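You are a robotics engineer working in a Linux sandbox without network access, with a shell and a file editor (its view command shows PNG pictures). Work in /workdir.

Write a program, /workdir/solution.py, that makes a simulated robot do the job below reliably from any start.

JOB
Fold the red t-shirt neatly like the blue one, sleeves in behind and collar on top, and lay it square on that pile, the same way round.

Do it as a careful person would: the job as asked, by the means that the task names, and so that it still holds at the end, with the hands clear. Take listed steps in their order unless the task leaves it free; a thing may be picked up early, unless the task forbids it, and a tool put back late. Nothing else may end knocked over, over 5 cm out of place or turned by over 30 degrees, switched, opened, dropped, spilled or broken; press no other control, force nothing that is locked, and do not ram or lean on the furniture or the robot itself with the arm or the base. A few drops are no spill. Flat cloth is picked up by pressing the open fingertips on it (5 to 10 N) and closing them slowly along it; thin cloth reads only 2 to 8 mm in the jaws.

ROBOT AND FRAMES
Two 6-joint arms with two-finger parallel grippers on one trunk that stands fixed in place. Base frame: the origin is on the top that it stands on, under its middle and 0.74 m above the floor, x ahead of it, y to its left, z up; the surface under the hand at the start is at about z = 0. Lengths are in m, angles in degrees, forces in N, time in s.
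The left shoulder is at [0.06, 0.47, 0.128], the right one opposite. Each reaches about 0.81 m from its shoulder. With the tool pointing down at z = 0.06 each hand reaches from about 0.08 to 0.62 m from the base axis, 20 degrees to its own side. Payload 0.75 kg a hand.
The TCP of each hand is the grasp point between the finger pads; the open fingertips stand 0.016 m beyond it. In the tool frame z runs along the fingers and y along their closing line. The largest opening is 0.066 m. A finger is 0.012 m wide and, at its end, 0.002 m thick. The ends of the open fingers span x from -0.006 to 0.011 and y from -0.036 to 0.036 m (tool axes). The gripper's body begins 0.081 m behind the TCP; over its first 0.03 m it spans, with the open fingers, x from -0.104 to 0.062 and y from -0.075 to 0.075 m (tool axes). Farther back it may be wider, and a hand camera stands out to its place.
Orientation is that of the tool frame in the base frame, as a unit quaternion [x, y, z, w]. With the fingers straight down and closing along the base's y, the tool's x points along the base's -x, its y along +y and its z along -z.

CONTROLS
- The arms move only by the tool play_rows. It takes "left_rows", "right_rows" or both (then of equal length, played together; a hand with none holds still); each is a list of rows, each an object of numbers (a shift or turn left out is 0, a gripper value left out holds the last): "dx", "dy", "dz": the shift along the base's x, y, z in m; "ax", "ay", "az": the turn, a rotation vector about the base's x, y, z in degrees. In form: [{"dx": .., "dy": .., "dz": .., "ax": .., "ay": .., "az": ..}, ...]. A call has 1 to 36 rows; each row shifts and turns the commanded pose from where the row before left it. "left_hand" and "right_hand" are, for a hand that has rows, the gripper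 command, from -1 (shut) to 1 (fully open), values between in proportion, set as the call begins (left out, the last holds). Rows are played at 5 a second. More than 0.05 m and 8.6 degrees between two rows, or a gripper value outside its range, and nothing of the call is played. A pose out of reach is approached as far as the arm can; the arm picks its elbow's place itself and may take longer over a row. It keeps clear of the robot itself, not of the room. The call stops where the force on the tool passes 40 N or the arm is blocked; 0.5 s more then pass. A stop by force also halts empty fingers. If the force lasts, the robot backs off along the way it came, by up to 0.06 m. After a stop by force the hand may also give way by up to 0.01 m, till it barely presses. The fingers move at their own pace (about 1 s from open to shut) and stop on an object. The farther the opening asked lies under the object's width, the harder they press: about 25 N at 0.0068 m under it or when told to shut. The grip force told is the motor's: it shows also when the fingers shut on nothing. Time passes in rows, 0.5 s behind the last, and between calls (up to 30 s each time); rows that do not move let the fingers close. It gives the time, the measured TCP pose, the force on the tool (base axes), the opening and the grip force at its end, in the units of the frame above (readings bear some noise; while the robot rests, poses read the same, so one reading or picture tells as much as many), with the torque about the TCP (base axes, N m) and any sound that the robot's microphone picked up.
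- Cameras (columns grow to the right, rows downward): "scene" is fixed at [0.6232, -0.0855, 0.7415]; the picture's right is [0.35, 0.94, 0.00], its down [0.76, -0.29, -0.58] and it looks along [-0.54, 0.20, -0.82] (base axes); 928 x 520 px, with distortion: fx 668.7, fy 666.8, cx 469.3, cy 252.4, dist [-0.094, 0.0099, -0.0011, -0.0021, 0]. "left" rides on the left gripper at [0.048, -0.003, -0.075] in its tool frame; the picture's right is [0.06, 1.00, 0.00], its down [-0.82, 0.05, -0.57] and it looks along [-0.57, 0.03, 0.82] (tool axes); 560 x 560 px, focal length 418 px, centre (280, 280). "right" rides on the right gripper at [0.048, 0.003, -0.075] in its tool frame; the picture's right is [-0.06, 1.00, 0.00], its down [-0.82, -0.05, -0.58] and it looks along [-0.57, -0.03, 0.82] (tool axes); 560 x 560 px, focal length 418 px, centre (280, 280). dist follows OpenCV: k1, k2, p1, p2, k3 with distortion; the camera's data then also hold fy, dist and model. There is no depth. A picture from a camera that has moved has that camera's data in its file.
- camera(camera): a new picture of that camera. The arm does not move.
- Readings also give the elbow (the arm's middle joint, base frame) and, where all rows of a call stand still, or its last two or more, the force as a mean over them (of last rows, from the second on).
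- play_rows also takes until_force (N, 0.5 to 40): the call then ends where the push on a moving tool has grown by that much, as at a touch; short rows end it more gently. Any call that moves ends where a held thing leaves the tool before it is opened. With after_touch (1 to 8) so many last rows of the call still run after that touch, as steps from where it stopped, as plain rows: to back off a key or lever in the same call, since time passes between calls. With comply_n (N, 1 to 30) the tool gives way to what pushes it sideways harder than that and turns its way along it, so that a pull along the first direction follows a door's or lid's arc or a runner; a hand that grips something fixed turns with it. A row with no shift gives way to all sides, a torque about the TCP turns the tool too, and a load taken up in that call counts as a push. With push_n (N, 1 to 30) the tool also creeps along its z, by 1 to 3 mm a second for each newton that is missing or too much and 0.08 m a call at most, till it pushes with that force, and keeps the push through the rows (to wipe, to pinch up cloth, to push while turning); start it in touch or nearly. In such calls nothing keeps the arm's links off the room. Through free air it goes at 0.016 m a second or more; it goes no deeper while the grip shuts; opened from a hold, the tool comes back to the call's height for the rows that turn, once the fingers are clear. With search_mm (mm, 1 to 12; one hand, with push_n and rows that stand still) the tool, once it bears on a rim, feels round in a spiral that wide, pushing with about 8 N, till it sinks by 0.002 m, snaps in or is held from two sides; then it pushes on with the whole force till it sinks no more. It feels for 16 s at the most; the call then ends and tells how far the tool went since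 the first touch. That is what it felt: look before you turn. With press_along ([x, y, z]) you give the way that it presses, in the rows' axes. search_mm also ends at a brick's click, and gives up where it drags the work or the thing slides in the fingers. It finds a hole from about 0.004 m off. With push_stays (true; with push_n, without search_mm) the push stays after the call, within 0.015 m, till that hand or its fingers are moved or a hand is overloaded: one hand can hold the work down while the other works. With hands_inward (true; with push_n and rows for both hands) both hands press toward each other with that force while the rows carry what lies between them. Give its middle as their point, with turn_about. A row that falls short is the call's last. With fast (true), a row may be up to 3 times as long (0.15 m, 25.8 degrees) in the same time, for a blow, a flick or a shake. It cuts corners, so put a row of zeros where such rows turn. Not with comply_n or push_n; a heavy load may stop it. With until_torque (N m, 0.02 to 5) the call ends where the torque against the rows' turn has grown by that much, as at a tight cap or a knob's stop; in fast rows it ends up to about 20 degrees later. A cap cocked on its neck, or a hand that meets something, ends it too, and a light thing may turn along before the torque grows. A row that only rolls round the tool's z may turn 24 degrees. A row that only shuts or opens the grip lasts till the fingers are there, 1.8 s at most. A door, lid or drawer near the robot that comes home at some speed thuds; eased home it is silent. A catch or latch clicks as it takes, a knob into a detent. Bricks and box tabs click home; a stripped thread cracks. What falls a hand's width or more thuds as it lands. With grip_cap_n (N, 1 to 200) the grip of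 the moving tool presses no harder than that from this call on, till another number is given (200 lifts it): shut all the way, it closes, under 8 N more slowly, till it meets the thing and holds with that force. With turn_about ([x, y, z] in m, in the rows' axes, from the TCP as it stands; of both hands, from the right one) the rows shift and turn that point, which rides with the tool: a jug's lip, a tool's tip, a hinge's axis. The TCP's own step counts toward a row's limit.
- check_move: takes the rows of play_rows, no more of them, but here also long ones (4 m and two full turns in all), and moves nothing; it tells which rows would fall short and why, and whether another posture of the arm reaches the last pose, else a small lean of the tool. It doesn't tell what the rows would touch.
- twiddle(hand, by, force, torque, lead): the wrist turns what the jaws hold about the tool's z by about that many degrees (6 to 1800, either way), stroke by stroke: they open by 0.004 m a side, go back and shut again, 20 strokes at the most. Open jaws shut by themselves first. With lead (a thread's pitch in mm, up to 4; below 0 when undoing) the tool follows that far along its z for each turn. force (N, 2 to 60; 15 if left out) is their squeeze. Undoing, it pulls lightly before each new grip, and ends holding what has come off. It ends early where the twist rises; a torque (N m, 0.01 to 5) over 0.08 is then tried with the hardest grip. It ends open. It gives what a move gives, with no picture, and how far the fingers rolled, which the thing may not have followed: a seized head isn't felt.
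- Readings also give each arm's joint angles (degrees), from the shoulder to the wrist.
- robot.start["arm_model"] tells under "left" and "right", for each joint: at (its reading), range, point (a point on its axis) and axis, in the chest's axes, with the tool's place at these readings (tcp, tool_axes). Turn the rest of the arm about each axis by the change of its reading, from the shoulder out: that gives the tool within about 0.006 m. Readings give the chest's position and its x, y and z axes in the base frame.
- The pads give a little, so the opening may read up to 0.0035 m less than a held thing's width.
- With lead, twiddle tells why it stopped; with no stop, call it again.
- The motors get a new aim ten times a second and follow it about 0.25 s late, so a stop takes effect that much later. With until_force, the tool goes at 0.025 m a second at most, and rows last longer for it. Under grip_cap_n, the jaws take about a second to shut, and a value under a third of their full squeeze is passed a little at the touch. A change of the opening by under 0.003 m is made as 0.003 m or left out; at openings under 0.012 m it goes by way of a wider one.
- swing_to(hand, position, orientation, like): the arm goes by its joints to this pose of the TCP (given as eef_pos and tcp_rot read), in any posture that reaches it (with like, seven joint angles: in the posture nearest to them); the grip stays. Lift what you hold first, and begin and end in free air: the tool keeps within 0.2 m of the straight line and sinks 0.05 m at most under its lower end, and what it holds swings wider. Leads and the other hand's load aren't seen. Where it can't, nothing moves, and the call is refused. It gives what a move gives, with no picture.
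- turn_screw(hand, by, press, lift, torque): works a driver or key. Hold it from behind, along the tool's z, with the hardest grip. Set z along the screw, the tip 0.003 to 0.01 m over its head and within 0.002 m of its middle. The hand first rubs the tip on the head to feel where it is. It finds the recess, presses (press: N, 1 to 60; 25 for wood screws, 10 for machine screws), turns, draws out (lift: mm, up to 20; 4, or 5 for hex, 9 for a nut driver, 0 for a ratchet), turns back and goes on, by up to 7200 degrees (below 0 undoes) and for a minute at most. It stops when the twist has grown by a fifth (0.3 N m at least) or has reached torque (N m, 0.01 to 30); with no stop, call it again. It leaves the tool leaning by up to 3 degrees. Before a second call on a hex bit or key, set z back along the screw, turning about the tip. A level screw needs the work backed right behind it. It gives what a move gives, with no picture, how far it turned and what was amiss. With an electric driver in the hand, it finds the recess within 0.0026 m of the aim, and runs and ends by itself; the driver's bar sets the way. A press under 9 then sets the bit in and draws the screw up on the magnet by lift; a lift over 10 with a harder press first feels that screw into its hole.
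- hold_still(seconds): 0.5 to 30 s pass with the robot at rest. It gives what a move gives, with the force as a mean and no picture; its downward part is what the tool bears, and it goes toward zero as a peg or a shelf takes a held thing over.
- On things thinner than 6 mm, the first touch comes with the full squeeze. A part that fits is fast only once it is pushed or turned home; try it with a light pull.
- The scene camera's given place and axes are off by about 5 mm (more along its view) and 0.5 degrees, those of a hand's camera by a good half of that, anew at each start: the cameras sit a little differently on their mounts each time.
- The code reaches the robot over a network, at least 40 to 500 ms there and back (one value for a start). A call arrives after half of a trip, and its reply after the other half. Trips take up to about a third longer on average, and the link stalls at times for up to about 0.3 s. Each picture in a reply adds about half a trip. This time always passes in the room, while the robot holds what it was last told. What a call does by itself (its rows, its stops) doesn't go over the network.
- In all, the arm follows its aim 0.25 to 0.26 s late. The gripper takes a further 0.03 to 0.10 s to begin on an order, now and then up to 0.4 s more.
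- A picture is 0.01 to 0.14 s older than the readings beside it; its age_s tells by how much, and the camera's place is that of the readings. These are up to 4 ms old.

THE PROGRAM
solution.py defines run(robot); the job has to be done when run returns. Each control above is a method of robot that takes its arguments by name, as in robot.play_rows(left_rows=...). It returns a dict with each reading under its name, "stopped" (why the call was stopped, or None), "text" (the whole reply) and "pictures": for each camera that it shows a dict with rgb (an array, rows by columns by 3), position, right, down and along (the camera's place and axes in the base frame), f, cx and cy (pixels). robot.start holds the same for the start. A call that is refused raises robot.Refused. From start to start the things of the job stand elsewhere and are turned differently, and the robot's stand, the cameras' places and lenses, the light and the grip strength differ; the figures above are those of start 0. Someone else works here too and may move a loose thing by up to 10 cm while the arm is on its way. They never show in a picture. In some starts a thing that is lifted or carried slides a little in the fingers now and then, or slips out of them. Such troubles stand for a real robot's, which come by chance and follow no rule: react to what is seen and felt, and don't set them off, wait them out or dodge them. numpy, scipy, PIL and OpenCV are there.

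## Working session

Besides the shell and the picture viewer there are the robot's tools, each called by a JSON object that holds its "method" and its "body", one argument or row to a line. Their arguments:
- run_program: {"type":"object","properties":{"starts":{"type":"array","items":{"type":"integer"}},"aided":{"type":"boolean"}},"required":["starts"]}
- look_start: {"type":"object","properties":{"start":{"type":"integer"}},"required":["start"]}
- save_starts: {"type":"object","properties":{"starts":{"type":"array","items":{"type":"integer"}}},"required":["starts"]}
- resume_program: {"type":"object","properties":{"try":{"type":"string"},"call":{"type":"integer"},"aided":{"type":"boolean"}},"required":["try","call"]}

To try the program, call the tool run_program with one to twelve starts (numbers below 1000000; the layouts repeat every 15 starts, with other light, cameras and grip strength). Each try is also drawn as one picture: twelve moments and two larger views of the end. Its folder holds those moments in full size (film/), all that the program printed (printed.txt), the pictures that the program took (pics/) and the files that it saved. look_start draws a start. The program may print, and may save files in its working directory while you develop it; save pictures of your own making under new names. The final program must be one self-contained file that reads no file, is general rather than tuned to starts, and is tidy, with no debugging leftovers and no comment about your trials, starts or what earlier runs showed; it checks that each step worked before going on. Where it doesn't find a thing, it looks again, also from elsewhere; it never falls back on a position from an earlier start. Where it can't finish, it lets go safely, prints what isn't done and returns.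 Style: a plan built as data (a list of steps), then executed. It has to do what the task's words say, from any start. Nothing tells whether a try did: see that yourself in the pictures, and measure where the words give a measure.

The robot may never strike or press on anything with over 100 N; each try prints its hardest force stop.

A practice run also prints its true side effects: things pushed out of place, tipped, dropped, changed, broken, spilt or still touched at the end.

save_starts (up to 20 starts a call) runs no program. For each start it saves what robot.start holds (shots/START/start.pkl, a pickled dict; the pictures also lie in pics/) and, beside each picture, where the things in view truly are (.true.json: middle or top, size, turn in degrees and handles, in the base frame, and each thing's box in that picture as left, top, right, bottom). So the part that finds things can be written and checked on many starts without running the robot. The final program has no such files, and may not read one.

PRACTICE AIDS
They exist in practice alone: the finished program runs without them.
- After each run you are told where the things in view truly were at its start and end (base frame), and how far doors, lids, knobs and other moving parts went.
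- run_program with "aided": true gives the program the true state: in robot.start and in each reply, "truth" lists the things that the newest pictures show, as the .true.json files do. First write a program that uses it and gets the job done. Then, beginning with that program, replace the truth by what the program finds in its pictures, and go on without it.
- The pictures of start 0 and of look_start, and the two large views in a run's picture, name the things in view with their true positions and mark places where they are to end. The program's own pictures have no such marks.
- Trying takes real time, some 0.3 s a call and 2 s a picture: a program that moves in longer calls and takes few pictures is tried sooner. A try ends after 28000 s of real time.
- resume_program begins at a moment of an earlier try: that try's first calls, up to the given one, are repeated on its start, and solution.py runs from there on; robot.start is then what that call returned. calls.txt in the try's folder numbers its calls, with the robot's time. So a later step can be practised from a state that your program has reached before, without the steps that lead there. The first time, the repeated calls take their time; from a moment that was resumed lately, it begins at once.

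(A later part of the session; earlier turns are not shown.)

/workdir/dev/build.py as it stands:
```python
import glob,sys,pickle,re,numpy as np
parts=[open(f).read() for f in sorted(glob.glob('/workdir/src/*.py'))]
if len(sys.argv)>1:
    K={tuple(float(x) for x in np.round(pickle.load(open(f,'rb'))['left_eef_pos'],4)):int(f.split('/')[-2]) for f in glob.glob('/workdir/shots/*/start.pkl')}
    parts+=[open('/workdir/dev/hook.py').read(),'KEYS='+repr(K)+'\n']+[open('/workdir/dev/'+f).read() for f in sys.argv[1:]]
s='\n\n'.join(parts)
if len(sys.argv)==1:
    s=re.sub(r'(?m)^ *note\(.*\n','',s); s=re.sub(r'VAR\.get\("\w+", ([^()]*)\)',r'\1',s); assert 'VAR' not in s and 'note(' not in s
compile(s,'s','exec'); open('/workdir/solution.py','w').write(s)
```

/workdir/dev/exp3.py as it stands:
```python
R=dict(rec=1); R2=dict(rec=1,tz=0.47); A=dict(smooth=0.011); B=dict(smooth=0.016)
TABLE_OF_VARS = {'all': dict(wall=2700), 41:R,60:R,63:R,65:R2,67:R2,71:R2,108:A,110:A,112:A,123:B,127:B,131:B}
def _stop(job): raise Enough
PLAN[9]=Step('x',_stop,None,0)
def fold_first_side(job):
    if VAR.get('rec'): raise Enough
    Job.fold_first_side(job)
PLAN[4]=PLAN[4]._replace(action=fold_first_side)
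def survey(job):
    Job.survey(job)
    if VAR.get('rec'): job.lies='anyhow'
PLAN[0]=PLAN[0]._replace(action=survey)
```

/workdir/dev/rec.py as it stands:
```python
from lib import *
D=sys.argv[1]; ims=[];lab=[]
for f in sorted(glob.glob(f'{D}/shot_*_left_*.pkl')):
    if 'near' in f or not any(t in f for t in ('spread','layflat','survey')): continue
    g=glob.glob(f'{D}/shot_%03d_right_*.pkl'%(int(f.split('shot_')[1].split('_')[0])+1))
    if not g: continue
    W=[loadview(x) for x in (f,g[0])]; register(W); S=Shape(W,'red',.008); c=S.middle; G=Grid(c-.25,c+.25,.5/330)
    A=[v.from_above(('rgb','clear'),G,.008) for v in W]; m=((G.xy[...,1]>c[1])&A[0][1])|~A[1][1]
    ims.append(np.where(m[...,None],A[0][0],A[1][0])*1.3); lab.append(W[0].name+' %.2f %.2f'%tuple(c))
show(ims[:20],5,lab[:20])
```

```bash
cd /workdir && grep -E "aside -?[0-9]|room|start" /tmp/fake/log.txt | grep -v '#' | cut -c1-120; sed -n 1,60p src/a_geometry.py; sed -n 120,148p src/a_geometry.py; for s in 108 110 112 116 123 127; do grep -h "foldacross #" runs/029_start$s/log.txt | sed -n 9p | cut -c1-190; grep -h "side1" runs/029_start$s/log.txt | cut -c1-80; done
```

```text
[0] start start 15 {'wall': 6500}
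[0] survey room (-0.298 0.332) [ 0.34  -0.048]
[2] foldacross aside 0.008 [-0.  1.]
[4] end start 18 {'wall': 6500}
[4] survey room (-0.498 0.132) [ 0.34  -0.123]
[6] foldacross aside 0.008 [-0.  1.]
[8] end start 21 {'wall': 6500}
[8] survey room (-0.198 0.432) [0.34  0.052]
[10] foldacross aside 0.000 [-0. -1.]
[12] end start 24 {'wall': 6500}
[12] survey room (-0.448 0.182) [ 0.34  -0.073]
[14] foldacross aside 0.008 [-0.  1.]
[16] end start 26 {'wall': 6500}
[16] survey room (-0.098 0.532) [0.34  0.152]
[18] foldacross aside 0.000 [-0. -1.]
[20] end start 29 {'wall': 6500}
[20] survey room (-0.398 0.232) [ 0.34 -0.05]
[22] foldacross aside 0.008 [-0.  1.]
[24] end start 3 {'wall': 6500}
[24] survey room (-0.498 0.132) [ 0.34  -0.123]
[27] foldacross aside 0.000 [ 0. -1.]
"""Spreads the red t-shirt, folds it like the blue one and lays it on that pile."""
import collections
import contextlib
import itertools

import cv2
import numpy as np
from scipy.optimize import least_squares
from scipy.spatial.transform import Rotation


class Trouble(Exception):
    """A step did not have the result that it should have."""


class Missed(Trouble):
    """A step broke off without harm and can simply be begun again."""


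def expect(condition, complaint, kind=Trouble):
    if not condition:
        raise kind(complaint)


# ---------------------------------------------------------------- plane geometry

X, Y = np.eye(2)


def unit(v):
    return np.asarray(v, float) / (np.linalg.norm(v) + 1e-12)


def heading(v):
    return np.degrees(np.arctan2(v[1], v[0]))


def way(angle):
    return np.array([np.cos(np.radians(angle)), np.sin(np.radians(angle))])


def turned(v, angle):
    return np.asarray(v, float) @ np.array([way(angle), way(angle + 90)])


def wrap(angle, period=360):
    return (angle + period / 2) % period - period / 2


# ---------------------------------------------------------------- the arms
# A pose is [x, y, z, yaw, lean x, lean y] of the fingertips. At yaw 0 the jaws close
# along y; the lean, in degrees from straight down, is the way that the fingers point.

HANDS = ("left", "right")
SIDE = {"left": 1, "right": -1}
SHOULDER = {hand: np.array([0.06, 0.47 * SIDE[hand], 0.128]) for hand in HANDS}
UPPER_ARM, FOREARM, WIDE_OPEN, TRUNK_RADIUS = 0.306, 0.3, 0.066, 0.04
WRIST, TCP, FINGERTIP = np.array([(0, 0, -0.2), (0, 0, 0), (0.002, 0, 0.016)])  # in the tool frame
DOWN = Rotation.from_quat([0, 1, 0, 0])
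GRIPPER_BALLS = np.array([
    centres = on_tool(pose, GRIPPER_BALLS[:, :3])
    return (np.hypot(*centres[:, :2].T) - GRIPPER_BALLS[:, 3]).min() < TRUNK_RADIUS


def within_reach(hand, pose):
    """The pose, leant and rolled as little as the arm needs to get there."""
    pose = np.array(pose, float)
    out = unit(pose[:2] - SHOULDER[hand][:2])
    for _ in range(90):
        need = strain(hand, pose) * out - meets_trunk(pose) * X
        if not need.any():
            break
        pose[4:] += need
    roll = posture(hand, pose)[3]
    pose[3] += roll - np.clip(roll, -165, 165)
    return pose


def arm_balls(hand, pose):
    """Centres and radii of balls that cover the gripper and the forearm."""
    wrist, elbow, _, _ = posture(hand, pose)
    forearm = SHOULDER[hand] + np.linspace(wrist, elbow, 7)[1:]
    centres = np.vstack([on_tool(pose, GRIPPER_BALLS[:, :3]), forearm])
    return centres, np.r_[GRIPPER_BALLS[:, 3], [0.04] * len(forearm)]


def gap_between(poses):
    (a, ra), (b, rb) = (arm_balls(hand, poses[hand]) for hand in HANDS)
    return (np.linalg.norm(a[:, None] - b, axis=2) - ra[:, None] - rb).min()
[1522] foldacross #104 t171 l [ 0.473 -0.02   0.018] [-101   -3  -28] e [ 1 -1  1] F [0 0 1] w20.3 r [ 0.48  -0.133  0.007] [ 95 -28  21] e [ 0 -1 -9] F [10  4  3] w20.0 
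[957] foldfirstside side1 [ 0.182 -0.134] [-1.    -0.019] 0.003 waist 0.087 neck
[957] foldsecondside side1 [ 0.182 -0.134] [-1.    -0.019] 0.003 waist 0.087 nec
[1729] foldacross #104 t193 l [ 0.477 -0.028  0.007] [-108   -3  -29] e [ 2  0 -7] F [ 7 -8  2] w20.1 r [ 0.479 -0.133  0.01 ] [ 98 -28  21] e [ 0  0 -5] F [9 6 4] w19.9 
[933] foldfirstside side1 [ 0.183 -0.129] [-0.999 -0.037] 0.003 waist 0.077 neck
[933] foldsecondside side1 [ 0.183 -0.129] [-0.999 -0.037] 0.003 waist 0.077 nec
[1659] foldacross #112 t192 l [0.475 0.003 0.012] [-100   -9  -28] e [ 2  0 -9] F [ 7 -6  3] w19.8 r [ 0.478 -0.127  0.009] [103 -26  19] e [ 2  0 -6] F [6 4 1] w19.8 
[1020] foldfirstside side1 [ 0.184 -0.104] [-1.    -0.031] 0.003 waist 0.100 nec
[1020] foldsecondside side1 [ 0.184 -0.104] [-1.    -0.031] 0.003 waist 0.100 ne
[1752] foldacross #103 t181 l [0.484 0.128 0.022] [-100  -27  -24] e [ 0 -1  1] F [-4  2 -1] w20.0 r [0.488 0.015 0.021] [95 -7 34] e [ 4  1 -4] F [9 6 5] w20.3 
[1011] foldfirstside side1 [0.184 0.116] [-1.    -0.024] 0.004 waist 0.083 neck 
[1011] foldsecondside side1 [0.184 0.116] [-1.    -0.024] 0.004 waist 0.083 neck
[1704] foldacross #104 t178 l [0.482 0.    0.016] [-97 -10 -35] e [ 1  0 -1] F [ 0 -1  1] w20.2 r [ 0.484 -0.111  0.015] [ 96 -22  21] e [ 2 -1 -1] F [-2 -1  2] w19.8 
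[1011] foldfirstside side1 [ 0.184 -0.123] [-1.     0.006] 0.003 waist 0.089 nec
[1011] foldsecondside side1 [ 0.184 -0.123] [-1.     0.006] 0.003 waist 0.089 ne
[1611] foldacross #104 t188 l [ 0.474 -0.007  0.02 ] [-96 -10 -34] e [ 1  1 -3] F [ 0 -1  2] w20.5 r [ 0.482 -0.131  0.005] [103 -24  17] e [ 3 -1 -7] F [10  6  2] w19.8 
[983] foldfirstside side1 [ 0.175 -0.129] [-1.    -0.019] 0.003 waist 0.087 neck
[983] foldsecondside side1 [ 0.175 -0.129] [-1.    -0.019] 0.003 waist 0.087 nec
```

```bash
cd /workdir && python3 dev/build.py exp3.py
```

```text
(no output)
```

{"method": "run_program", "body": {
  "starts": [41,60,63,65,67,71,108,110,112,123,127,131]
}}

```text
start 41: the program ran to its end; ended at 282 s after 163 calls; force stops 0; side effects: none; picture: runs/030_start41/film.png
truly, at the start (base frame, m): red merino t-shirt middle [0.356, 0.22, 0.023], its own corners (two of the hem, then the upper outer ends) [[0.265, 0.213, 0.002], [0.326, 0.145, 0.015], [0.398, 0.124, 0.011], [0.336, 0.325, 0.001]], the middle of its top edge [0.457, 0.171, 0.015], 24% lying open; mailer left lid wing middle [0.339, -0.536, 0.002], turned to 0.0 degrees (shut 90.0, open 0.0); blue spool middle [0.24, -0.44, 0.011], turned -90.0 degrees; mailer left back ear middle [0.252, -0.526, 0.002], turned to 0.0 degrees (shut 90.0, open 0.0); mailer lid flap middle [0.416, -0.64, 0.002], turned to 0.0 degrees (shut 90.0, open 0.0); mailer lid middle [0.337, -0.64, 0.002], turned to -0.0 degrees (shut 90.0, open 0.0); purple spool middle [0.24, -0.365, 0.011], turned -90.0 degrees; leaflet middle [0.589, -0.64, 0.133], turned -90.0 degrees; mailer back wall middle [0.253, -0.64, 0.002], turned to -0.0 degrees (shut 90.0, open 0.0); mailer left side middle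 [0.163, -0.526, 0.002], turned to 0.0 degrees (shut 90.0, open 0.0); yellow heddle shaft middle [0.353, 0.608, 0.047], turned -90.0 degrees; white raddle middle [0.388, 0.608, 0.047], turned -90.0 degrees; folded blue t-shirt middle [0.385, -0.184, 0.03], turned -89.0 degrees; blue heddle shaft middle [0.423, 0.608, 0.047], turned -90.0 degrees; mailer right lid wing middle [0.339, -0.744, 0.002], turned to 0.0 degrees (shut 90.0, open 0.0); mailer middle [0.163, -0.64, 0.002], turned -90.0 degrees
truly, at the end (base frame, m): red merino t-shirt middle [0.315, 0.12, 0.005], its own corners (two of the hem, then the upper outer ends) [[0.13, 0.269, 0.02], [0.137, 0.006, 0.017], [0.395, -0.027, 0.004], [0.379, 0.3, 0.009]], the middle of its top edge [0.489, 0.108, 0.002], 91% lying open
truly, parts that move: mailer left lid wing turns from 90 (shut) to 0 (open) degrees: 0 at the start, 0 to 0 on the way, 0 at the end; mailer left back ear turns from 90 (shut) to 0 (open) degrees: 0 at the start, 0 to 0 on the way, 0 at the end; mailer lid flap turns from 90 (shut) to 0 (open) degrees: 0 at the start, 0 to 0 on the way, 0 at the end; mailer lid turns from 90 (shut) to 0 (open) degrees: -0 at the start, -0 to -0 on the way, -0 at the end; mailer back wall turns from 90 (shut) to 0 (open) degrees: -0 at the start, -0 to -0 on the way, -0 at the end; mailer left side turns from 90 (shut) to 0 (open) degrees: 0 at the start, 0 to 0 on the way, 0 at the end; mailer right lid wing turns from 90 (shut) to 0 (open) degrees: 0 at the start, 0 to 0 on the way, 0 at the end
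enough

start 60: the program ran to its end; ended at 370 s after 199 calls; force stops 0; side effects: knit tee is still touched; picture: runs/030_start60/film.png
truly, at the start (base frame, m): red merino t-shirt middle [0.375, 0.013, 0.023], its own corners (two of the hem, then the upper outer ends) [[0.284, 0.019, 0.002], [0.335, -0.057, 0.015], [0.403, -0.088, 0.011], [0.37, 0.12, 0.001]], the middle of its top edge [0.468, -0.05, 0.015], 24% lying open; folded blue t-shirt middle [0.385, -0.384, 0.03], turned -89.0 degrees; folded yellow t-shirt middle [0.391, -0.379, 0.01], turned -91.0 degrees; yellow heddle shaft middle [0.353, 0.408, 0.047], turned -90.0 degrees; white raddle middle [0.388, 0.408, 0.047], turned -90.0 degrees; blue heddle shaft middle [0.423, 0.408, 0.047], turned -90.0 degrees; purple warp beam middle [0.289, 0.408, 0.016], turned -90.0 degrees; red heddle shaft middle [0.458, 0.408, 0.047], turned -90.0 degrees; bare cloth beam middle [0.225, 0.408, 0.016], turned -90.0 degrees; green heddle shaft middle [0.493, 0.408, 0.047], turned -90.0 degrees; black reed middle [0.528, 0.408, 0.047], turned -90.0 degrees; purple spool middle [0.24, -0.565, 0.011], turned -90.0 degrees
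truly, at the end (base frame, m): red merino t-shirt middle [0.295, -0.036, 0.006], its own corners (two of the hem, then the upper outer ends) [[0.47, -0.184, 0.002], [0.48, 0.095, 0.014], [0.222, 0.182, 0.015], [0.209, -0.252, 0.028]], the middle of its top edge [0.266, -0.034, 0.007], 75% lying open; folded yellow t-shirt middle [0.391, -0.379, 0.01], turned -91.0 degrees; folded blue t-shirt middle [0.385, -0.384, 0.03], turned -89.0 degrees; red heddle shaft middle [0.458, 0.408, 0.047], turned -90.0 degrees; green heddle shaft middle [0.493, 0.408, 0.047], turned -90.0 degrees; blue heddle shaft middle [0.423, 0.408, 0.047], turned -90.0 degrees; black reed middle [0.528, 0.408, 0.047], turned -90.0 degrees; white raddle middle [0.388, 0.408, 0.047], turned -90.0 degrees; yellow heddle shaft middle [0.353, 0.408, 0.047], turned -90.0 degrees; purple warp beam middle [0.289, 0.408, 0.016], turned -90.0 degrees; bare cloth beam middle [0.225, 0.408, 0.016], turned -90.0 degrees
enough

start 63: the program ran to its end; ended at 328 s after 166 calls; force stops 0; side effects: none; picture: runs/030_start63/film.png
truly, at the start (base frame, m): red merino t-shirt middle [0.357, -0.229, 0.023], its own corners (two of the hem, then the upper outer ends) [[0.269, -0.251, 0.002], [0.341, -0.308, 0.015], [0.415, -0.315, 0.011], [0.319, -0.128, 0.001]], the middle of its top edge [0.465, -0.259, 0.015], 24% lying open; white raddle middle [0.388, 0.208, 0.047], turned -90.0 degrees; blue heddle shaft middle [0.423, 0.208, 0.047], turned -90.0 degrees; yellow heddle shaft middle [0.353, 0.208, 0.047], turned -90.0 degrees; red heddle shaft middle [0.458, 0.208, 0.047], turned -90.0 degrees; green heddle shaft middle [0.493, 0.208, 0.047], turned -90.0 degrees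; black reed middle [0.528, 0.208, 0.047], turned -90.0 degrees; purple warp beam middle [0.289, 0.208, 0.016], turned -90.0 degrees; bare cloth beam middle [0.225, 0.208, 0.016], turned -90.0 degrees; folded blue t-shirt middle [0.385, -0.584, 0.03], turned -89.0 degrees; folded yellow t-shirt middle [0.391, -0.579, 0.01], turned -91.0 degrees
truly, at the end (base frame, m): red merino t-shirt middle [0.367, -0.092, 0.006], its own corners (two of the hem, then the upper outer ends) [[0.552, -0.247, 0.002], [0.554, 0.018, 0.018], [0.343, 0.064, 0.008], [0.291, -0.234, 0.001]], the middle of its top edge [0.191, -0.069, 0.002], 88% lying open
enough

start 65: the program ran to its end; ended at 240 s after 129 calls; force stops 0; side effects: none; picture: runs/030_start65/film.png
truly, at the start (base frame, m): red merino t-shirt middle [0.342, -0.239, 0.023], its own corners (two of the hem, then the upper outer ends) [[0.253, -0.26, 0.002], [0.324, -0.318, 0.015], [0.398, -0.327, 0.011], [0.306, -0.138, 0.001]], the middle of its top edge [0.45, -0.272, 0.015], 24% lying open; white raddle middle [0.387, 0.208, 0.047], turned -90.0 degrees; blue heddle shaft middle [0.422, 0.208, 0.047], turned -90.0 degrees; yellow heddle shaft middle [0.352, 0.208, 0.047], turned -90.0 degrees; red heddle shaft middle [0.457, 0.208, 0.047], turned -90.0 degrees; green heddle shaft middle [0.492, 0.208, 0.047], turned -90.0 degrees; black reed middle [0.527, 0.208, 0.047], turned -90.0 degrees; purple warp beam middle [0.289, 0.208, 0.016], turned -90.0 degrees; bare cloth beam middle [0.225, 0.208, 0.016], turned -90.0 degrees; folded blue t-shirt middle [0.385, -0.584, 0.03], turned -89.0 degrees; folded yellow t-shirt middle [0.391, -0.578, 0.01], turned -91.0 degrees
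truly, at the end (base frame, m): red merino t-shirt middle [0.366, -0.093, 0.005], its own corners (two of the hem, then the upper outer ends) [[0.556, -0.241, 0.004], [0.566, 0.029, 0.005], [0.296, 0.111, 0.011], [0.288, -0.282, 0.002]], the middle of its top edge [0.189, -0.076, 0.002], 91% lying open
enough

start 67: the program ran to its end; ended at 339 s after 191 calls; force stops 0; side effects: knit tee is still touched; picture: runs/030_start67/film.png
truly, at the start (base frame, m): red merino t-shirt middle [0.387, -0.257, 0.023], its own corners (two of the hem, then the upper outer ends) [[0.296, -0.259, 0.002], [0.354, -0.33, 0.015], [0.425, -0.354, 0.011], [0.373, -0.151, 0.001]], the middle of its top edge [0.486, -0.311, 0.015], 24% lying open; folded blue t-shirt middle [0.385, -0.584, 0.03], turned -89.0 degrees; folded yellow t-shirt middle [0.391, -0.579, 0.01], turned -91.0 degrees; white raddle middle [0.388, 0.208, 0.047], turned -90.0 degrees; blue heddle shaft middle [0.423, 0.208, 0.047], turned -90.0 degrees; yellow heddle shaft middle [0.353, 0.208, 0.047], turned -90.0 degrees; red heddle shaft middle [0.458, 0.208, 0.047], turned -90.0 degrees; green heddle shaft middle [0.493, 0.208, 0.047], turned -90.0 degrees; black reed middle [0.528, 0.208, 0.047], turned -90.0 degrees; purple warp beam middle [0.289, 0.208, 0.016], turned -90.0 degrees; bare cloth beam middle [0.225, 0.208, 0.016], turned -90.0 degrees
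truly, at the end (base frame, m): red merino t-shirt middle [0.318, -0.104, 0.006], its own corners (two of the hem, then the upper outer ends) [[0.154, 0.043, 0.027], [0.153, -0.25, 0.023], [0.429, -0.317, 0.009], [0.383, 0.072, 0.001]], the middle of its top edge [0.492, -0.096, 0.002], 87% lying open; bare cloth beam middle [0.225, 0.208, 0.016], turned -90.0 degrees; purple warp beam middle [0.289, 0.208, 0.016], turned -90.0 degrees; yellow heddle shaft middle [0.353, 0.208, 0.047], turned -90.0 degrees; white raddle middle [0.388, 0.208, 0.047], turned -90.0 degrees; blue heddle shaft middle [0.423, 0.208, 0.047], turned -90.0 degrees; red heddle shaft middle [0.458, 0.208, 0.047], turned -90.0 degrees; green heddle shaft middle [0.493, 0.208, 0.047], turned -90.0 degrees; folded yellow t-shirt middle [0.391, -0.579, 0.01], turned -91.0 degrees; black reed middle [0.528, 0.208, 0.047], turned -90.0 degrees; folded blue t-shirt middle [0.385, -0.584, 0.03], turned -89.0 degrees
enough

start 71: the program ran to its end; ended at 347 s after 176 calls; force stops 0; side effects: knit tee is still touched; picture: runs/030_start71/film.png
truly, at the start (base frame, m): red merino t-shirt middle [0.356, 0.22, 0.023], its own corners (two of the hem, then the upper outer ends) [[0.265, 0.213, 0.002], [0.326, 0.145, 0.015], [0.398, 0.124, 0.011], [0.336, 0.325, 0.001]], the middle of its top edge [0.457, 0.171, 0.015], 24% lying open; mailer left lid wing middle [0.339, -0.536, 0.002], turned to 0.0 degrees (shut 90.0, open 0.0); blue spool middle [0.24, -0.44, 0.011], turned -90.0 degrees; mailer left back ear middle [0.252, -0.526, 0.002], turned to 0.0 degrees (shut 90.0, open 0.0); mailer lid flap middle [0.416, -0.64, 0.002], turned to 0.0 degrees (shut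 90.0, open 0.0); mailer lid middle [0.337, -0.64, 0.002], turned to -0.0 degrees (shut 90.0, open 0.0); purple spool middle [0.24, -0.365, 0.011], turned -90.0 degrees; leaflet middle [0.589, -0.64, 0.133], turned -90.0 degrees; mailer back wall middle [0.253, -0.64, 0.002], turned to -0.0 degrees (shut 90.0, open 0.0); mailer left side middle [0.163, -0.526, 0.002], turned to 0.0 degrees (shut 90.0, open 0.0); folded blue t-shirt middle [0.385, -0.184, 0.03], turned -89.0 degrees; mailer right lid wing middle [0.339, -0.744, 0.002], turned to 0.0 degrees (shut 90.0, open 0.0); mailer middle [0.163, -0.64, 0.002], turned -90.0 degrees; folded yellow t-shirt middle [0.391, -0.179, 0.01], turned -91.0 degrees; yellow heddle shaft middle [0.353, 0.608, 0.047], turned -90.0 degrees; white raddle middle [0.388, 0.608, 0.047], turned -90.0 degrees
truly, at the end (base frame, m): red merino t-shirt middle [0.544, 0.13, 0.207], its own corners (two of the hem, then the upper outer ends) [[0.541, 0.283, 0.378], [0.546, 0.004, 0.372], [0.579, -0.002, 0.086], [0.584, 0.285, 0.089]], the middle of its top edge [0.516, 0.118, 0.034], 15% lying open; folded blue t-shirt middle [0.385, -0.184, 0.03], turned -89.0 degrees; folded yellow t-shirt middle [0.391, -0.179, 0.01], turned -91.0 degrees
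truly, parts that move: mailer left lid wing turns from 90 (shut) to 0 (open) degrees: 0 at the start, 0 to 0 on the way, 0 at the end; mailer left back ear turns from 90 (shut) to 0 (open) degrees: 0 at the start, 0 to 0 on the way, 0 at the end; mailer lid flap turns from 90 (shut) to 0 (open) degrees: 0 at the start, 0 to 0 on the way, 0 at the end; mailer lid turns from 90 (shut) to 0 (open) degrees: -0 at the start, -0 to -0 on the way, -0 at the end; mailer back wall turns from 90 (shut) to 0 (open) degrees: -0 at the start, -0 to -0 on the way, -0 at the end; mailer left side turns from 90 (shut) to 0 (open) degrees: 0 at the start, 0 to 0 on the way, 0 at the end; mailer right lid wing turns from 90 (shut) to 0 (open) degrees: 0 at the start, 0 to 0 on the way, 0 at the end
enough

start 108: the program ran to its end; ended at 206 s after 113 calls; force stops 0; side effects: none; picture: runs/030_start108/film.png
truly, at the start (base frame, m): red merino t-shirt middle [0.357, -0.229, 0.023], its own corners (two of the hem, then the upper outer ends) [[0.269, -0.251, 0.002], [0.341, -0.308, 0.015], [0.415, -0.315, 0.011], [0.319, -0.128, 0.001]], the middle of its top edge [0.465, -0.259, 0.015], 24% lying open; folded blue t-shirt middle [0.385, -0.584, 0.03], turned -89.0 degrees; folded yellow t-shirt middle [0.391, -0.579, 0.01], turned -91.0 degrees; white raddle middle [0.388, 0.208, 0.047], turned -90.0 degrees; blue heddle shaft middle [0.423, 0.208, 0.047], turned -90.0 degrees; yellow heddle shaft middle [0.353, 0.208, 0.047], turned -90.0 degrees; red heddle shaft middle [0.458, 0.208, 0.047], turned -90.0 degrees; green heddle shaft middle [0.493, 0.208, 0.047], turned -90.0 degrees; black reed middle [0.528, 0.208, 0.047], turned -90.0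 degrees; purple warp beam middle [0.289, 0.208, 0.016], turned -90.0 degrees; bare cloth beam middle [0.225, 0.208, 0.016], turned -90.0 degrees; purple spool middle [0.24, -0.765, 0.011], turned -90.0 degrees
truly, at the end (base frame, m): red merino t-shirt middle [0.525, -0.099, 0.012], its own corners (two of the hem, then the upper outer ends) [[0.588, -0.07, 0.007], [0.582, -0.13, 0.009], [0.564, -0.069, 0.005], [0.563, -0.134, 0.015]], the middle of its top edge [0.632, -0.095, 0.002], 29% lying open; yellow heddle shaft middle [0.353, 0.208, 0.047], turned -90.0 degrees; white raddle middle [0.388, 0.208, 0.047], turned -90.0 degrees
enough

start 110: the program ran to its end; ended at 224 s after 111 calls; force stops 0; side effects: none; picture: runs/030_start110/film.png
truly, at the start (base frame, m): red merino t-shirt middle [0.342, -0.239, 0.023], its own corners (two of the hem, then the upper outer ends) [[0.253, -0.26, 0.002], [0.324, -0.318, 0.015], [0.398, -0.327, 0.011], [0.306, -0.138, 0.001]], the middle of its top edge [0.449, -0.272, 0.015], 24% lying open; white raddle middle [0.388, 0.208, 0.047], turned -90.0 degrees; blue heddle shaft middle [0.423, 0.208, 0.047], turned -90.0 degrees; yellow heddle shaft middle [0.353, 0.208, 0.047], turned -90.0 degrees; red heddle shaft middle [0.458, 0.208, 0.047], turned -90.0 degrees; green heddle shaft middle [0.493, 0.208, 0.047], turned -90.0 degrees; black reed middle [0.528, 0.208, 0.047], turned -90.0 degrees; purple warp beam middle [0.289, 0.208, 0.016], turned -90.0 degrees; bare cloth beam middle [0.225, 0.208, 0.016], turned -90.0 degrees; folded blue t-shirt middle [0.385, -0.584, 0.03], turned -89.0 degrees; folded yellow t-shirt middle [0.391, -0.579, 0.01], turned -91.0 degrees
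truly, at the end (base frame, m): red merino t-shirt middle [0.526, -0.099, 0.013], its own corners (two of the hem, then the upper outer ends) [[0.594, -0.082, 0.007], [0.595, -0.104, 0.009], [0.55, -0.089, 0.005], [0.551, -0.136, 0.015]], the middle of its top edge [0.621, -0.104, 0.002], 26% lying open; yellow heddle shaft middle [0.353, 0.208, 0.047], turned -90.0 degrees; white raddle middle [0.388, 0.208, 0.047], turned -90.0 degrees
enough

start 112: the program ran to its end; ended at 203 s after 110 calls; force stops 0; side effects: none; picture: runs/030_start112/film.png
truly, at the start (base frame, m): red merino t-shirt middle [0.387, -0.257, 0.023], its own corners (two of the hem, then the upper outer ends) [[0.296, -0.259, 0.002], [0.354, -0.33, 0.015], [0.425, -0.354, 0.011], [0.373, -0.15, 0.001]], the middle of its top edge [0.486, -0.311, 0.015], 24% lying open; folded blue t-shirt middle [0.385, -0.584, 0.03], turned -89.0 degrees; white raddle middle [0.387, 0.208, 0.047], turned -90.0 degrees; blue heddle shaft middle [0.422, 0.208, 0.047], turned -90.0 degrees; yellow heddle shaft middle [0.352, 0.208, 0.047], turned -90.0 degrees; red heddle shaft middle [0.457, 0.208, 0.047], turned -90.0 degrees; folded yellow t-shirt middle [0.391, -0.578, 0.01], turned -91.0 degrees; green heddle shaft middle [0.492, 0.208, 0.047], turned -90.0 degrees; black reed middle [0.527, 0.208, 0.047], turned -90.0 degrees; purple warp beam middle [0.289, 0.208, 0.016], turned -90.0 degrees; bare cloth beam middle [0.225, 0.208, 0.016], turned -90.0 degrees
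truly, at the end (base frame, m): red merino t-shirt middle [0.518, -0.103, 0.014], its own corners (two of the hem, then the upper outer ends) [[0.591, -0.073, 0.015], [0.596, -0.134, 0.011], [0.474, -0.128, 0.012], [0.537, -0.047, 0.008]], the middle of its top edge [0.619, -0.11, 0.002], 27% lying open; yellow heddle shaft middle [0.352, 0.208, 0.047], turned -90.0 degrees; white raddle middle [0.387, 0.208, 0.047], turned -90.0 degrees
enough

start 123: the program ran to its end; ended at 334 s after 183 calls; force stops 0; side effects: knit tee is still touched; picture: runs/030_start123/film.png
truly, at the start (base frame, m): red merino t-shirt middle [0.357, -0.229, 0.023], its own corners (two of the hem, then the upper outer ends) [[0.269, -0.251, 0.002], [0.341, -0.308, 0.015], [0.415, -0.315, 0.011], [0.319, -0.128, 0.001]], the middle of its top edge [0.465, -0.259, 0.015], 24% lying open; folded blue t-shirt middle [0.385, -0.584, 0.03], turned -89.0 degrees; folded yellow t-shirt middle [0.391, -0.579, 0.01], turned -91.0 degrees; white raddle middle [0.388, 0.208, 0.047], turned -90.0 degrees; blue heddle shaft middle [0.423, 0.208, 0.047], turned -90.0 degrees; yellow heddle shaft middle [0.353, 0.208, 0.047], turned -90.0 degrees; red heddle shaft middle [0.458, 0.208, 0.047], turned -90.0 degrees; green heddle shaft middle [0.493, 0.208, 0.047], turned -90.0 degrees; black reed middle [0.528, 0.208, 0.047], turned -90.0 degrees; purple warp beam middle [0.289, 0.208, 0.016], turned -90.0 degrees; bare cloth beam middle [0.225, 0.208, 0.016], turned -90.0 degrees; purple spool middle [0.24, -0.765, 0.011], turned -90.0 degrees
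truly, at the end (base frame, m): red merino t-shirt middle [0.307, -0.156, 0.01], its own corners (two of the hem, then the upper outer ends) [[0.243, 0.056, 0.002], [0.431, -0.031, 0.001], [0.39, -0.311, 0.011], [0.382, -0.163, 0.002]], the middle of its top edge [0.231, -0.307, 0.002], 59% lying open; red heddle shaft middle [0.458, 0.208, 0.047], turned -90.0 degrees; blue heddle shaft middle [0.423, 0.208, 0.047], turned -90.0 degrees; green heddle shaft middle [0.49, 0.211, 0.047], turned -90.0 degrees; white raddle middle [0.388, 0.208, 0.047], turned -90.0 degrees; black reed middle [0.527, 0.208, 0.047], turned -90.0 degrees; yellow heddle shaft middle [0.353, 0.208, 0.047], turned -90.0 degrees; purple warp beam middle [0.289, 0.208, 0.016], turned -90.0 degrees; folded yellow t-shirt middle [0.391, -0.579, 0.01], turned -91.0 degrees; folded blue t-shirt middle [0.385, -0.584, 0.03], turned -89.0 degrees; bare cloth beam middle [0.225, 0.208, 0.016], turned -90.0 degrees; purple spool middle [0.24, -0.765, 0.011], turned -90.0 degrees
enough

start 127: the program ran to its end; ended at 292 s after 167 calls; force stops 0; side effects: none; picture: runs/030_start127/film.png
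truly, at the start (base frame, m): red merino t-shirt middle [0.387, -0.257, 0.023], its own corners (two of the hem, then the upper outer ends) [[0.296, -0.259, 0.002], [0.354, -0.33, 0.015], [0.425, -0.354, 0.011], [0.373, -0.151, 0.001]], the middle of its top edge [0.486, -0.311, 0.015], 24% lying open; folded blue t-shirt middle [0.385, -0.584, 0.03], turned -89.0 degrees; folded yellow t-shirt middle [0.391, -0.579, 0.01], turned -91.0 degrees; white raddle middle [0.388, 0.208, 0.047], turned -90.0 degrees; blue heddle shaft middle [0.423, 0.208, 0.047], turned -90.0 degrees; yellow heddle shaft middle [0.353, 0.208, 0.047], turned -90.0 degrees; red heddle shaft middle [0.458, 0.208, 0.047], turned -90.0 degrees; green heddle shaft middle [0.493, 0.208, 0.047], turned -90.0 degrees; black reed middle [0.528, 0.208, 0.047], turned -90.0 degrees; purple warp beam middle [0.289, 0.208, 0.016], turned -90.0 degrees; bare cloth beam middle [0.225, 0.208, 0.016], turned -90.0 degrees
truly, at the end (base frame, m): red merino t-shirt middle [0.511, -0.105, 0.015], its own corners (two of the hem, then the upper outer ends) [[0.576, -0.089, 0.008], [0.561, -0.145, 0.014], [0.539, -0.098, 0.013], [0.531, -0.14, 0.029]], the middle of its top edge [0.602, -0.091, 0.015], 25% lying open; yellow heddle shaft middle [0.353, 0.208, 0.047], turned -90.0 degrees; white raddle middle [0.388, 0.208, 0.047], turned -90.0 degrees; blue heddle shaft middle [0.423, 0.208, 0.047], turned -90.0 degrees
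enough

start 131: the program ran to its end; ended at 207 s after 113 calls; force stops 0; side effects: none; picture: runs/030_start131/film.png
truly, at the start (base frame, m): red merino t-shirt middle [0.356, 0.22, 0.023], its own corners (two of the hem, then the upper outer ends) [[0.265, 0.213, 0.002], [0.326, 0.145, 0.015], [0.398, 0.124, 0.011], [0.336, 0.325, 0.001]], the middle of its top edge [0.457, 0.171, 0.015], 24% lying open; mailer left lid wing middle [0.339, -0.536, 0.002], turned to 0.0 degrees (shut 90.0, open 0.0); blue spool middle [0.24, -0.44, 0.011], turned -90.0 degrees; mailer left back ear middle [0.252, -0.526, 0.002], turned to 0.0 degrees (shut 90.0, open 0.0); mailer lid flap middle [0.416, -0.64, 0.002], turned to 0.0 degrees (shut 90.0, open 0.0); mailer lid middle [0.337, -0.64, 0.002], turned to -0.0 degrees (shut 90.0, open 0.0); purple spool middle [0.24, -0.365, 0.011], turned -90.0 degrees; leaflet middle [0.589, -0.64, 0.133], turned -90.0 degrees; mailer back wall middle [0.253, -0.64, 0.002], turned to -0.0 degrees (shut 90.0, open 0.0); mailer left side middle [0.163, -0.526, 0.002], turned to 0.0 degrees (shut 90.0, open 0.0); folded blue t-shirt middle [0.385, -0.184, 0.03], turned -89.0 degrees; mailer right lid wing middle [0.339, -0.744, 0.002], turned to 0.0 degrees (shut 90.0, open 0.0); mailer middle [0.163, -0.64, 0.002], turned -90.0 degrees; folded yellow t-shirt middle [0.391, -0.179, 0.01], turned -91.0 degrees; mailer right back ear middle [0.252, -0.754, 0.002], turned to 0.0 degrees (shut 90.0, open 0.0); mailer front wall middle [0.074, -0.64, 0.002], turned to -0.0 degrees (shut 90.0, open 0.0)
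truly, at the end (base frame, m): red merino t-shirt middle [0.521, 0.07, 0.013], its own corners (two of the hem, then the upper outer ends) [[0.591, 0.079, 0.011], [0.577, 0.035, 0.005], [0.564, 0.104, 0.016], [0.538, 0.066, 0.005]], the middle of its top edge [0.625, 0.069, 0.002], 28% lying open; folded blue t-shirt middle [0.385, -0.184, 0.03], turned -89.0 degrees
truly, parts that move: mailer left lid wing turns from 90 (shut) to 0 (open) degrees: 0 at the start, 0 to 0 on the way, 0 at the end; mailer left back ear turns from 90 (shut) to 0 (open) degrees: 0 at the start, 0 to 0 on the way, 0 at the end; mailer lid flap turns from 90 (shut) to 0 (open) degrees: 0 at the start, 0 to 0 on the way, 0 at the end; mailer lid turns from 90 (shut) to 0 (open) degrees: -0 at the start, -0 to -0 on the way, -0 at the end; mailer back wall turns from 90 (shut) to 0 (open) degrees: -0 at the start, -0 to -0 on the way, -0 at the end; mailer left side turns from 90 (shut) to 0 (open) degrees: 0 at the start, 0 to 0 on the way, 0 at the end; mailer right lid wing turns from 90 (shut) to 0 (open) degrees: 0 at the start, 0 to 0 on the way, 0 at the end; mailer right back ear turns from 90 (shut) to 0 (open) degrees: 0 at the start, 0 to 0 on the way, 0 at the end
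enough
```

```bash
cd /workdir; for s in 41 60 63 65 67 71 108 110 112 123 127 131; do echo "== $s"; grep -E "tips|SETBACK| front " runs/030_start$s/log.txt | grep -v "spread SETBACK the hem does not" | cut -c1-110; done
```

```text
== 41
[26] spread tips anyhow 0 0.201 0.027
[369] spread tips drawn out 0 0.365 0.042
[684] spread tips drawn out 1 0.362 0.049
[977] spread tips drawn out 2 0.425 0.049
[1217] spread tips stretched 2 0.408 0.068
[1762] layflat front skew -0.009 (0.062 0.033)
[1762] layflat SETBACK the shirt lies askew 
[2083] layflat SETBACK the hem does not lie straight 
[2086] layflat SETBACK the hem does not lie straight 
[2088] spread tips stretched 2 0.338 0.109
[2520] layflat front skew -0.008 (0.045 0.029)
== 60
[24] spread tips anyhow 0 0.203 0.027
[325] spread tips drawn out 0 0.391 0.040
[571] spread tips drawn out 1 0.379 0.042
[826] spread tips drawn out 2 0.322 0.034
[1139] spread tips drawn out 3 0.344 0.041
[1388] spread tips drawn out 4 0.369 0.048
[1643] spread tips stretched 4 0.295 0.056
[1886] spread tips drawn out 5 0.390 0.064
[2190] spread tips stretched 5 0.390 0.066
[2402] spread tips stretched 5 0.366 0.069
[2507] spread SETBACK a pinch caught no cloth 
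[2520] spread tips stretched 5 0.364 0.070
== 63
[25] spread tips anyhow 0 0.202 0.027
[323] spread tips drawn out 0 0.369 0.044
[672] spread tips drawn out 1 0.359 0.047
[1031] spread tips drawn out 2 0.350 0.047
[1314] spread tips drawn out 3 0.327 0.037
[1556] spread tips drawn out 4 0.372 0.050
[1810] spread tips stretched 4 0.395 0.062
[2340] layflat SETBACK the front of the collar does not show 
[2557] layflat front skew -0.004 (0.044 0.056)
== 65
[25] spread tips anyhow 0 0.200 0.027
[325] spread tips drawn out 0 0.359 0.040
[623] spread tips drawn out 1 0.367 0.043
[902] spread tips drawn out 2 0.393 0.047
[1191] spread tips stretched 2 0.353 0.067
[1784] layflat SETBACK the front of the collar does not show 
[2199] layflat front skew -0.002 (0.043 0.036)
== 67
[24] spread tips anyhow 0 0.201 0.027
[323] spread tips drawn out 0 0.397 0.046
[537] spread tips drawn out 1 0.392 0.045
[774] spread tips drawn out 2 0.400 0.048
[1111] spread tips stretched 2 0.242 0.038
[1386] spread tips drawn out 3 0.335 0.054
[1606] spread tips drawn out 4 0.393 0.058
[1904] spread tips stretched 4 0.364 0.073
[2150] spread tips stretched 4 0.399 0.078
[2360] spread tips stretched 4 0.400 0.069
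== 71
[27] spread tips anyhow 0 0.201 0.026
[357] spread tips drawn out 0 0.386 0.048
[618] spread tips drawn out 1 0.341 0.042
[954] spread tips drawn out 2 0.333 0.047
[1274] spread tips drawn out 3 0.356 0.054
[1612] spread tips drawn out 4 0.374 0.049
[1904] spread tips stretched 4 0.340 0.069
[2180] spread tips stretched 4 0.366 0.076
[2602] layflat front skew -0.019 (0.056 0.034)
[2602] layflat SETBACK the shirt lies askew 
== 108
[22] spread tips as found 0 0.199 0.027
[647] layflat front skew -0.003 (0.041 0.028)
== 110
[25] spread tips as found 0 0.199 0.026
[635] layflat front skew 0.004 (0.035 0.031)
== 112
[24] spread tips as found 0 0.201 0.027
[558] layflat front skew 0.010 (0.040 0.033)
== 123
[22] spread tips as found 0 0.200 0.027
[286] spread tips stretched 0 0.434 0.089
[369] spread SETBACK a pinch caught no cloth 
[380] spread tips stretched 0 0.333 0.088
[711] spread tips stretched 0 0.297 0.056
[1058] spread tips drawn out 1 0.366 0.069
[1390] spread tips drawn out 2 0.357 0.056
[1717] spread tips drawn out 3 0.352 0.049
[1976] spread tips drawn out 4 0.325 0.048
[2248] spread tips drawn out 5 0.293 0.047
[2510] spread tips drawn out 6 0.352 0.037
[2681] spread tips stretched 6 0.363 0.070
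== 127
[23] spread tips as found 0 0.200 0.027
[653] layflat front skew 0.022 (0.045 0.038)
[653] layflat SETBACK the shirt lies askew 
[947] layflat front skew 0.010 (0.043 0.033)
[1623] foldsecondside SETBACK a pinch caught no cloth 
== 131
[26] spread tips as found 0 0.192 0.026
[566] layflat front skew -0.001 (0.035 0.031)
```

```bash
cd /workdir/dev && python3 rec.py /workdir/runs/030_start123; for s in 108 110 112 123 127 131; do grep -h "spread hem" ../runs/030_start$s/log.txt | head -1 | cut -c1-200; done; grep -h "spread" ../runs/030_start123/log.txt | grep -v " cal " | head -24 | cut -c1-200
```

```text
[387] spread hem [ 0.236 -0.126] [-0.999  0.037] 0.006 0.283 (([-0.143 -0.99 ] 0.007) ([-0.089  0.996] 0.003)) 0.091
[334] spread hem [ 0.238 -0.12 ] [-1.     0.007] 0.003 0.284 (([-0.045 -0.999] 0.008) ([0.067 0.998] 0.010)) 0.090
[330] spread hem [ 0.232 -0.121] [-1.     0.017] 0.007 0.288 (([-0.039 -0.999] 0.008) ([-0.164  0.986] 0.008)) 0.092
[283] spread hem [ 0.241 -0.118] [-0.994  0.11 ] 0.010 0.283 (([-0.004 -1.   ] 0.003) ([-0.176  0.984] 0.010)) 0.089
[349] spread hem [ 0.259 -0.117] [-0.999  0.049] 0.012 0.287 (([-0.003 -1.   ] 0.003) ([-0.083  0.997] 0.009)) 0.083
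[330] spread hem [0.236 0.142] [-0.999 -0.037] 0.004 0.289 (([-0.021 -1.   ] 0.003) ([-0.048  0.999] 0.004)) 0.093
[22] spread begin
[22] spread tips as found 0 0.200 0.027
[29] spread #8 t15 l [ 0.314 -0.13   0.148] [-58  14 -28] e [ -1   6 -12] F [-3  8 -2] w45.0 r [ 0.409 -0.313  0.165] [-66 -11  21] e [-5 -5  6] F [0 0 2] w45.0 
[31] spread #9 t17 l [ 0.317 -0.138  0.064] [-59  12 -22] e [ 2 -2  4] F [-1  2  1] w45.0 r [ 0.413 -0.307  0.059] [-63 -11  20] e [-1  1  1] F [1 0 2] w45.0 
[33] spread moved 0.000
[34] spread moved 0.000
[48] spread #12 t18 l [ 0.315 -0.137  0.013] [-59  12 -22] e [ 1 -1  3] F [ 1 -1  2] w45.0 r [ 0.412 -0.308  0.008] [-63 -11  20] e [-2  1  0] F [2 0 2] w45.0 
[65] spread #13 t19 l [ 0.315 -0.138  0.007] [-59  12 -22] e [ 0 -1 -6] F [-2  4  5] w45.0 r [ 0.412 -0.307  0.001] [-63 -11  20] e [ 0  0 -7] F [ 1 -1  5] w45.0 
[83] spread #14 t20 l [ 0.315 -0.138  0.007] [-59  12 -22] e [0 0 0] F [-2  6  6] w45.0 r [ 0.412 -0.307  0.001] [-63 -11  20] e [0 0 0] F [ 0 -3  8] w45.0 
[119] spread #15 t22 l [ 0.31  -0.142  0.007] [-59  12 -22] e [-5 -4  0] F [-1  1  8] w3.2 r [ 0.411 -0.306  0.001] [-63 -11  21] e [0 1 0] F [ 0 -1  6] w2.9 
[191] spread #16 t26 l [0.26  0.076 0.297] [-86   0 -29] e [  8  -2 -12] F [ 4 -5  3] w3.2 r [ 0.256 -0.332  0.308] [-93   0  29] e [ 2 -1  0] F [2 0 3] w2.9 
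[240] spread #17 t29 l [0.506 0.078 0.047] [-88   3 -12] e [-6  8  2] F [-7  6 -2] w3.2 r [ 0.503 -0.32   0.038] [-92   0   8] e [-10   0  -6] F [-5 -2  0] w2.9 
[265] spread #18 t30 l [0.508 0.078 0.047] [-88   3 -11] e [2 0 0] F [-8  5  0] w40.3 r [ 0.505 -0.321  0.038] [-92   0   7] e [ 2 -1  0] F [-5 -3  0] w40.0 
[273] spread #19 t31 l [0.507 0.076 0.109] [-88   5 -13] e [  0  -2 -18] F [ 1  0 -2] w40.3 r [ 0.506 -0.32   0.103] [-92  -1   7] e [  1   0 -15] F [ 0  0 -3] w40.0 
[278] spread #20 t35 l [0.246 0.087 0.497] [ 79   3 -72] e [ 8 -7 20] F [ 3 -2  4] w65.9 r [ 0.342 -0.148  0.477] [-93   6  53] e [15  3  7] F [-2 -1 -4] w65.9 
[283] spread hem [ 0.241 -0.118] [-0.994  0.11 ] 0.010 0.283 (([-0.004 -1.   ] 0.003) ([-0.176  0.984] 0.010)) 0.089
[283] spread hem [ 0.24  -0.174] [-1.     0.007] 0.032 0.284 (([-0.022 -1.   ] 0.003) ([-0.187  0.982] 0.016)) 0.089
[283] spread hem [ 0.25  -0.065] [-0.979  0.203] 0.009 0.286 (([ 0.008 -1.   ] 0.010) ([-0.087  0.996] 0.013)) 0.089
[283] spread hem [ 0.268 -0.225] [-0.757 -0.653] 0.088 0.280 (([-0.487 -0.873] 0.116) ([-0.985  0.175] 0.012)) 0.089
[283] spread hem [ 0.276 -0.017] [-0.843  0.538] 0.072 0.323 (([-0.983 -0.181] 0.047) ([-0.382  0.924] 0.056)) 0.089
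[283] spread SETBACK the hem does not lie straight 
[285] spread #23 t37 l [0.245 0.087 0.496] [ 80   3 -72] e [-1  0 -1] F [ 4 -3  4] w65.9 r [ 0.341 -0.148  0.478] [-93   6  53] e [0 0 1] F [ 0 -1 -3] w65.9 
[286] spread #24 t38 l [0.245 0.087 0.496] [ 80   3 -72] e [0 0 0] F [ 3 -2  4] w65.9 r [ 0.341 -0.148  0.478] [-93   6  53] e [0 0 0] F [ 0 -2 -3] w65.9 
[286] spread begin
```

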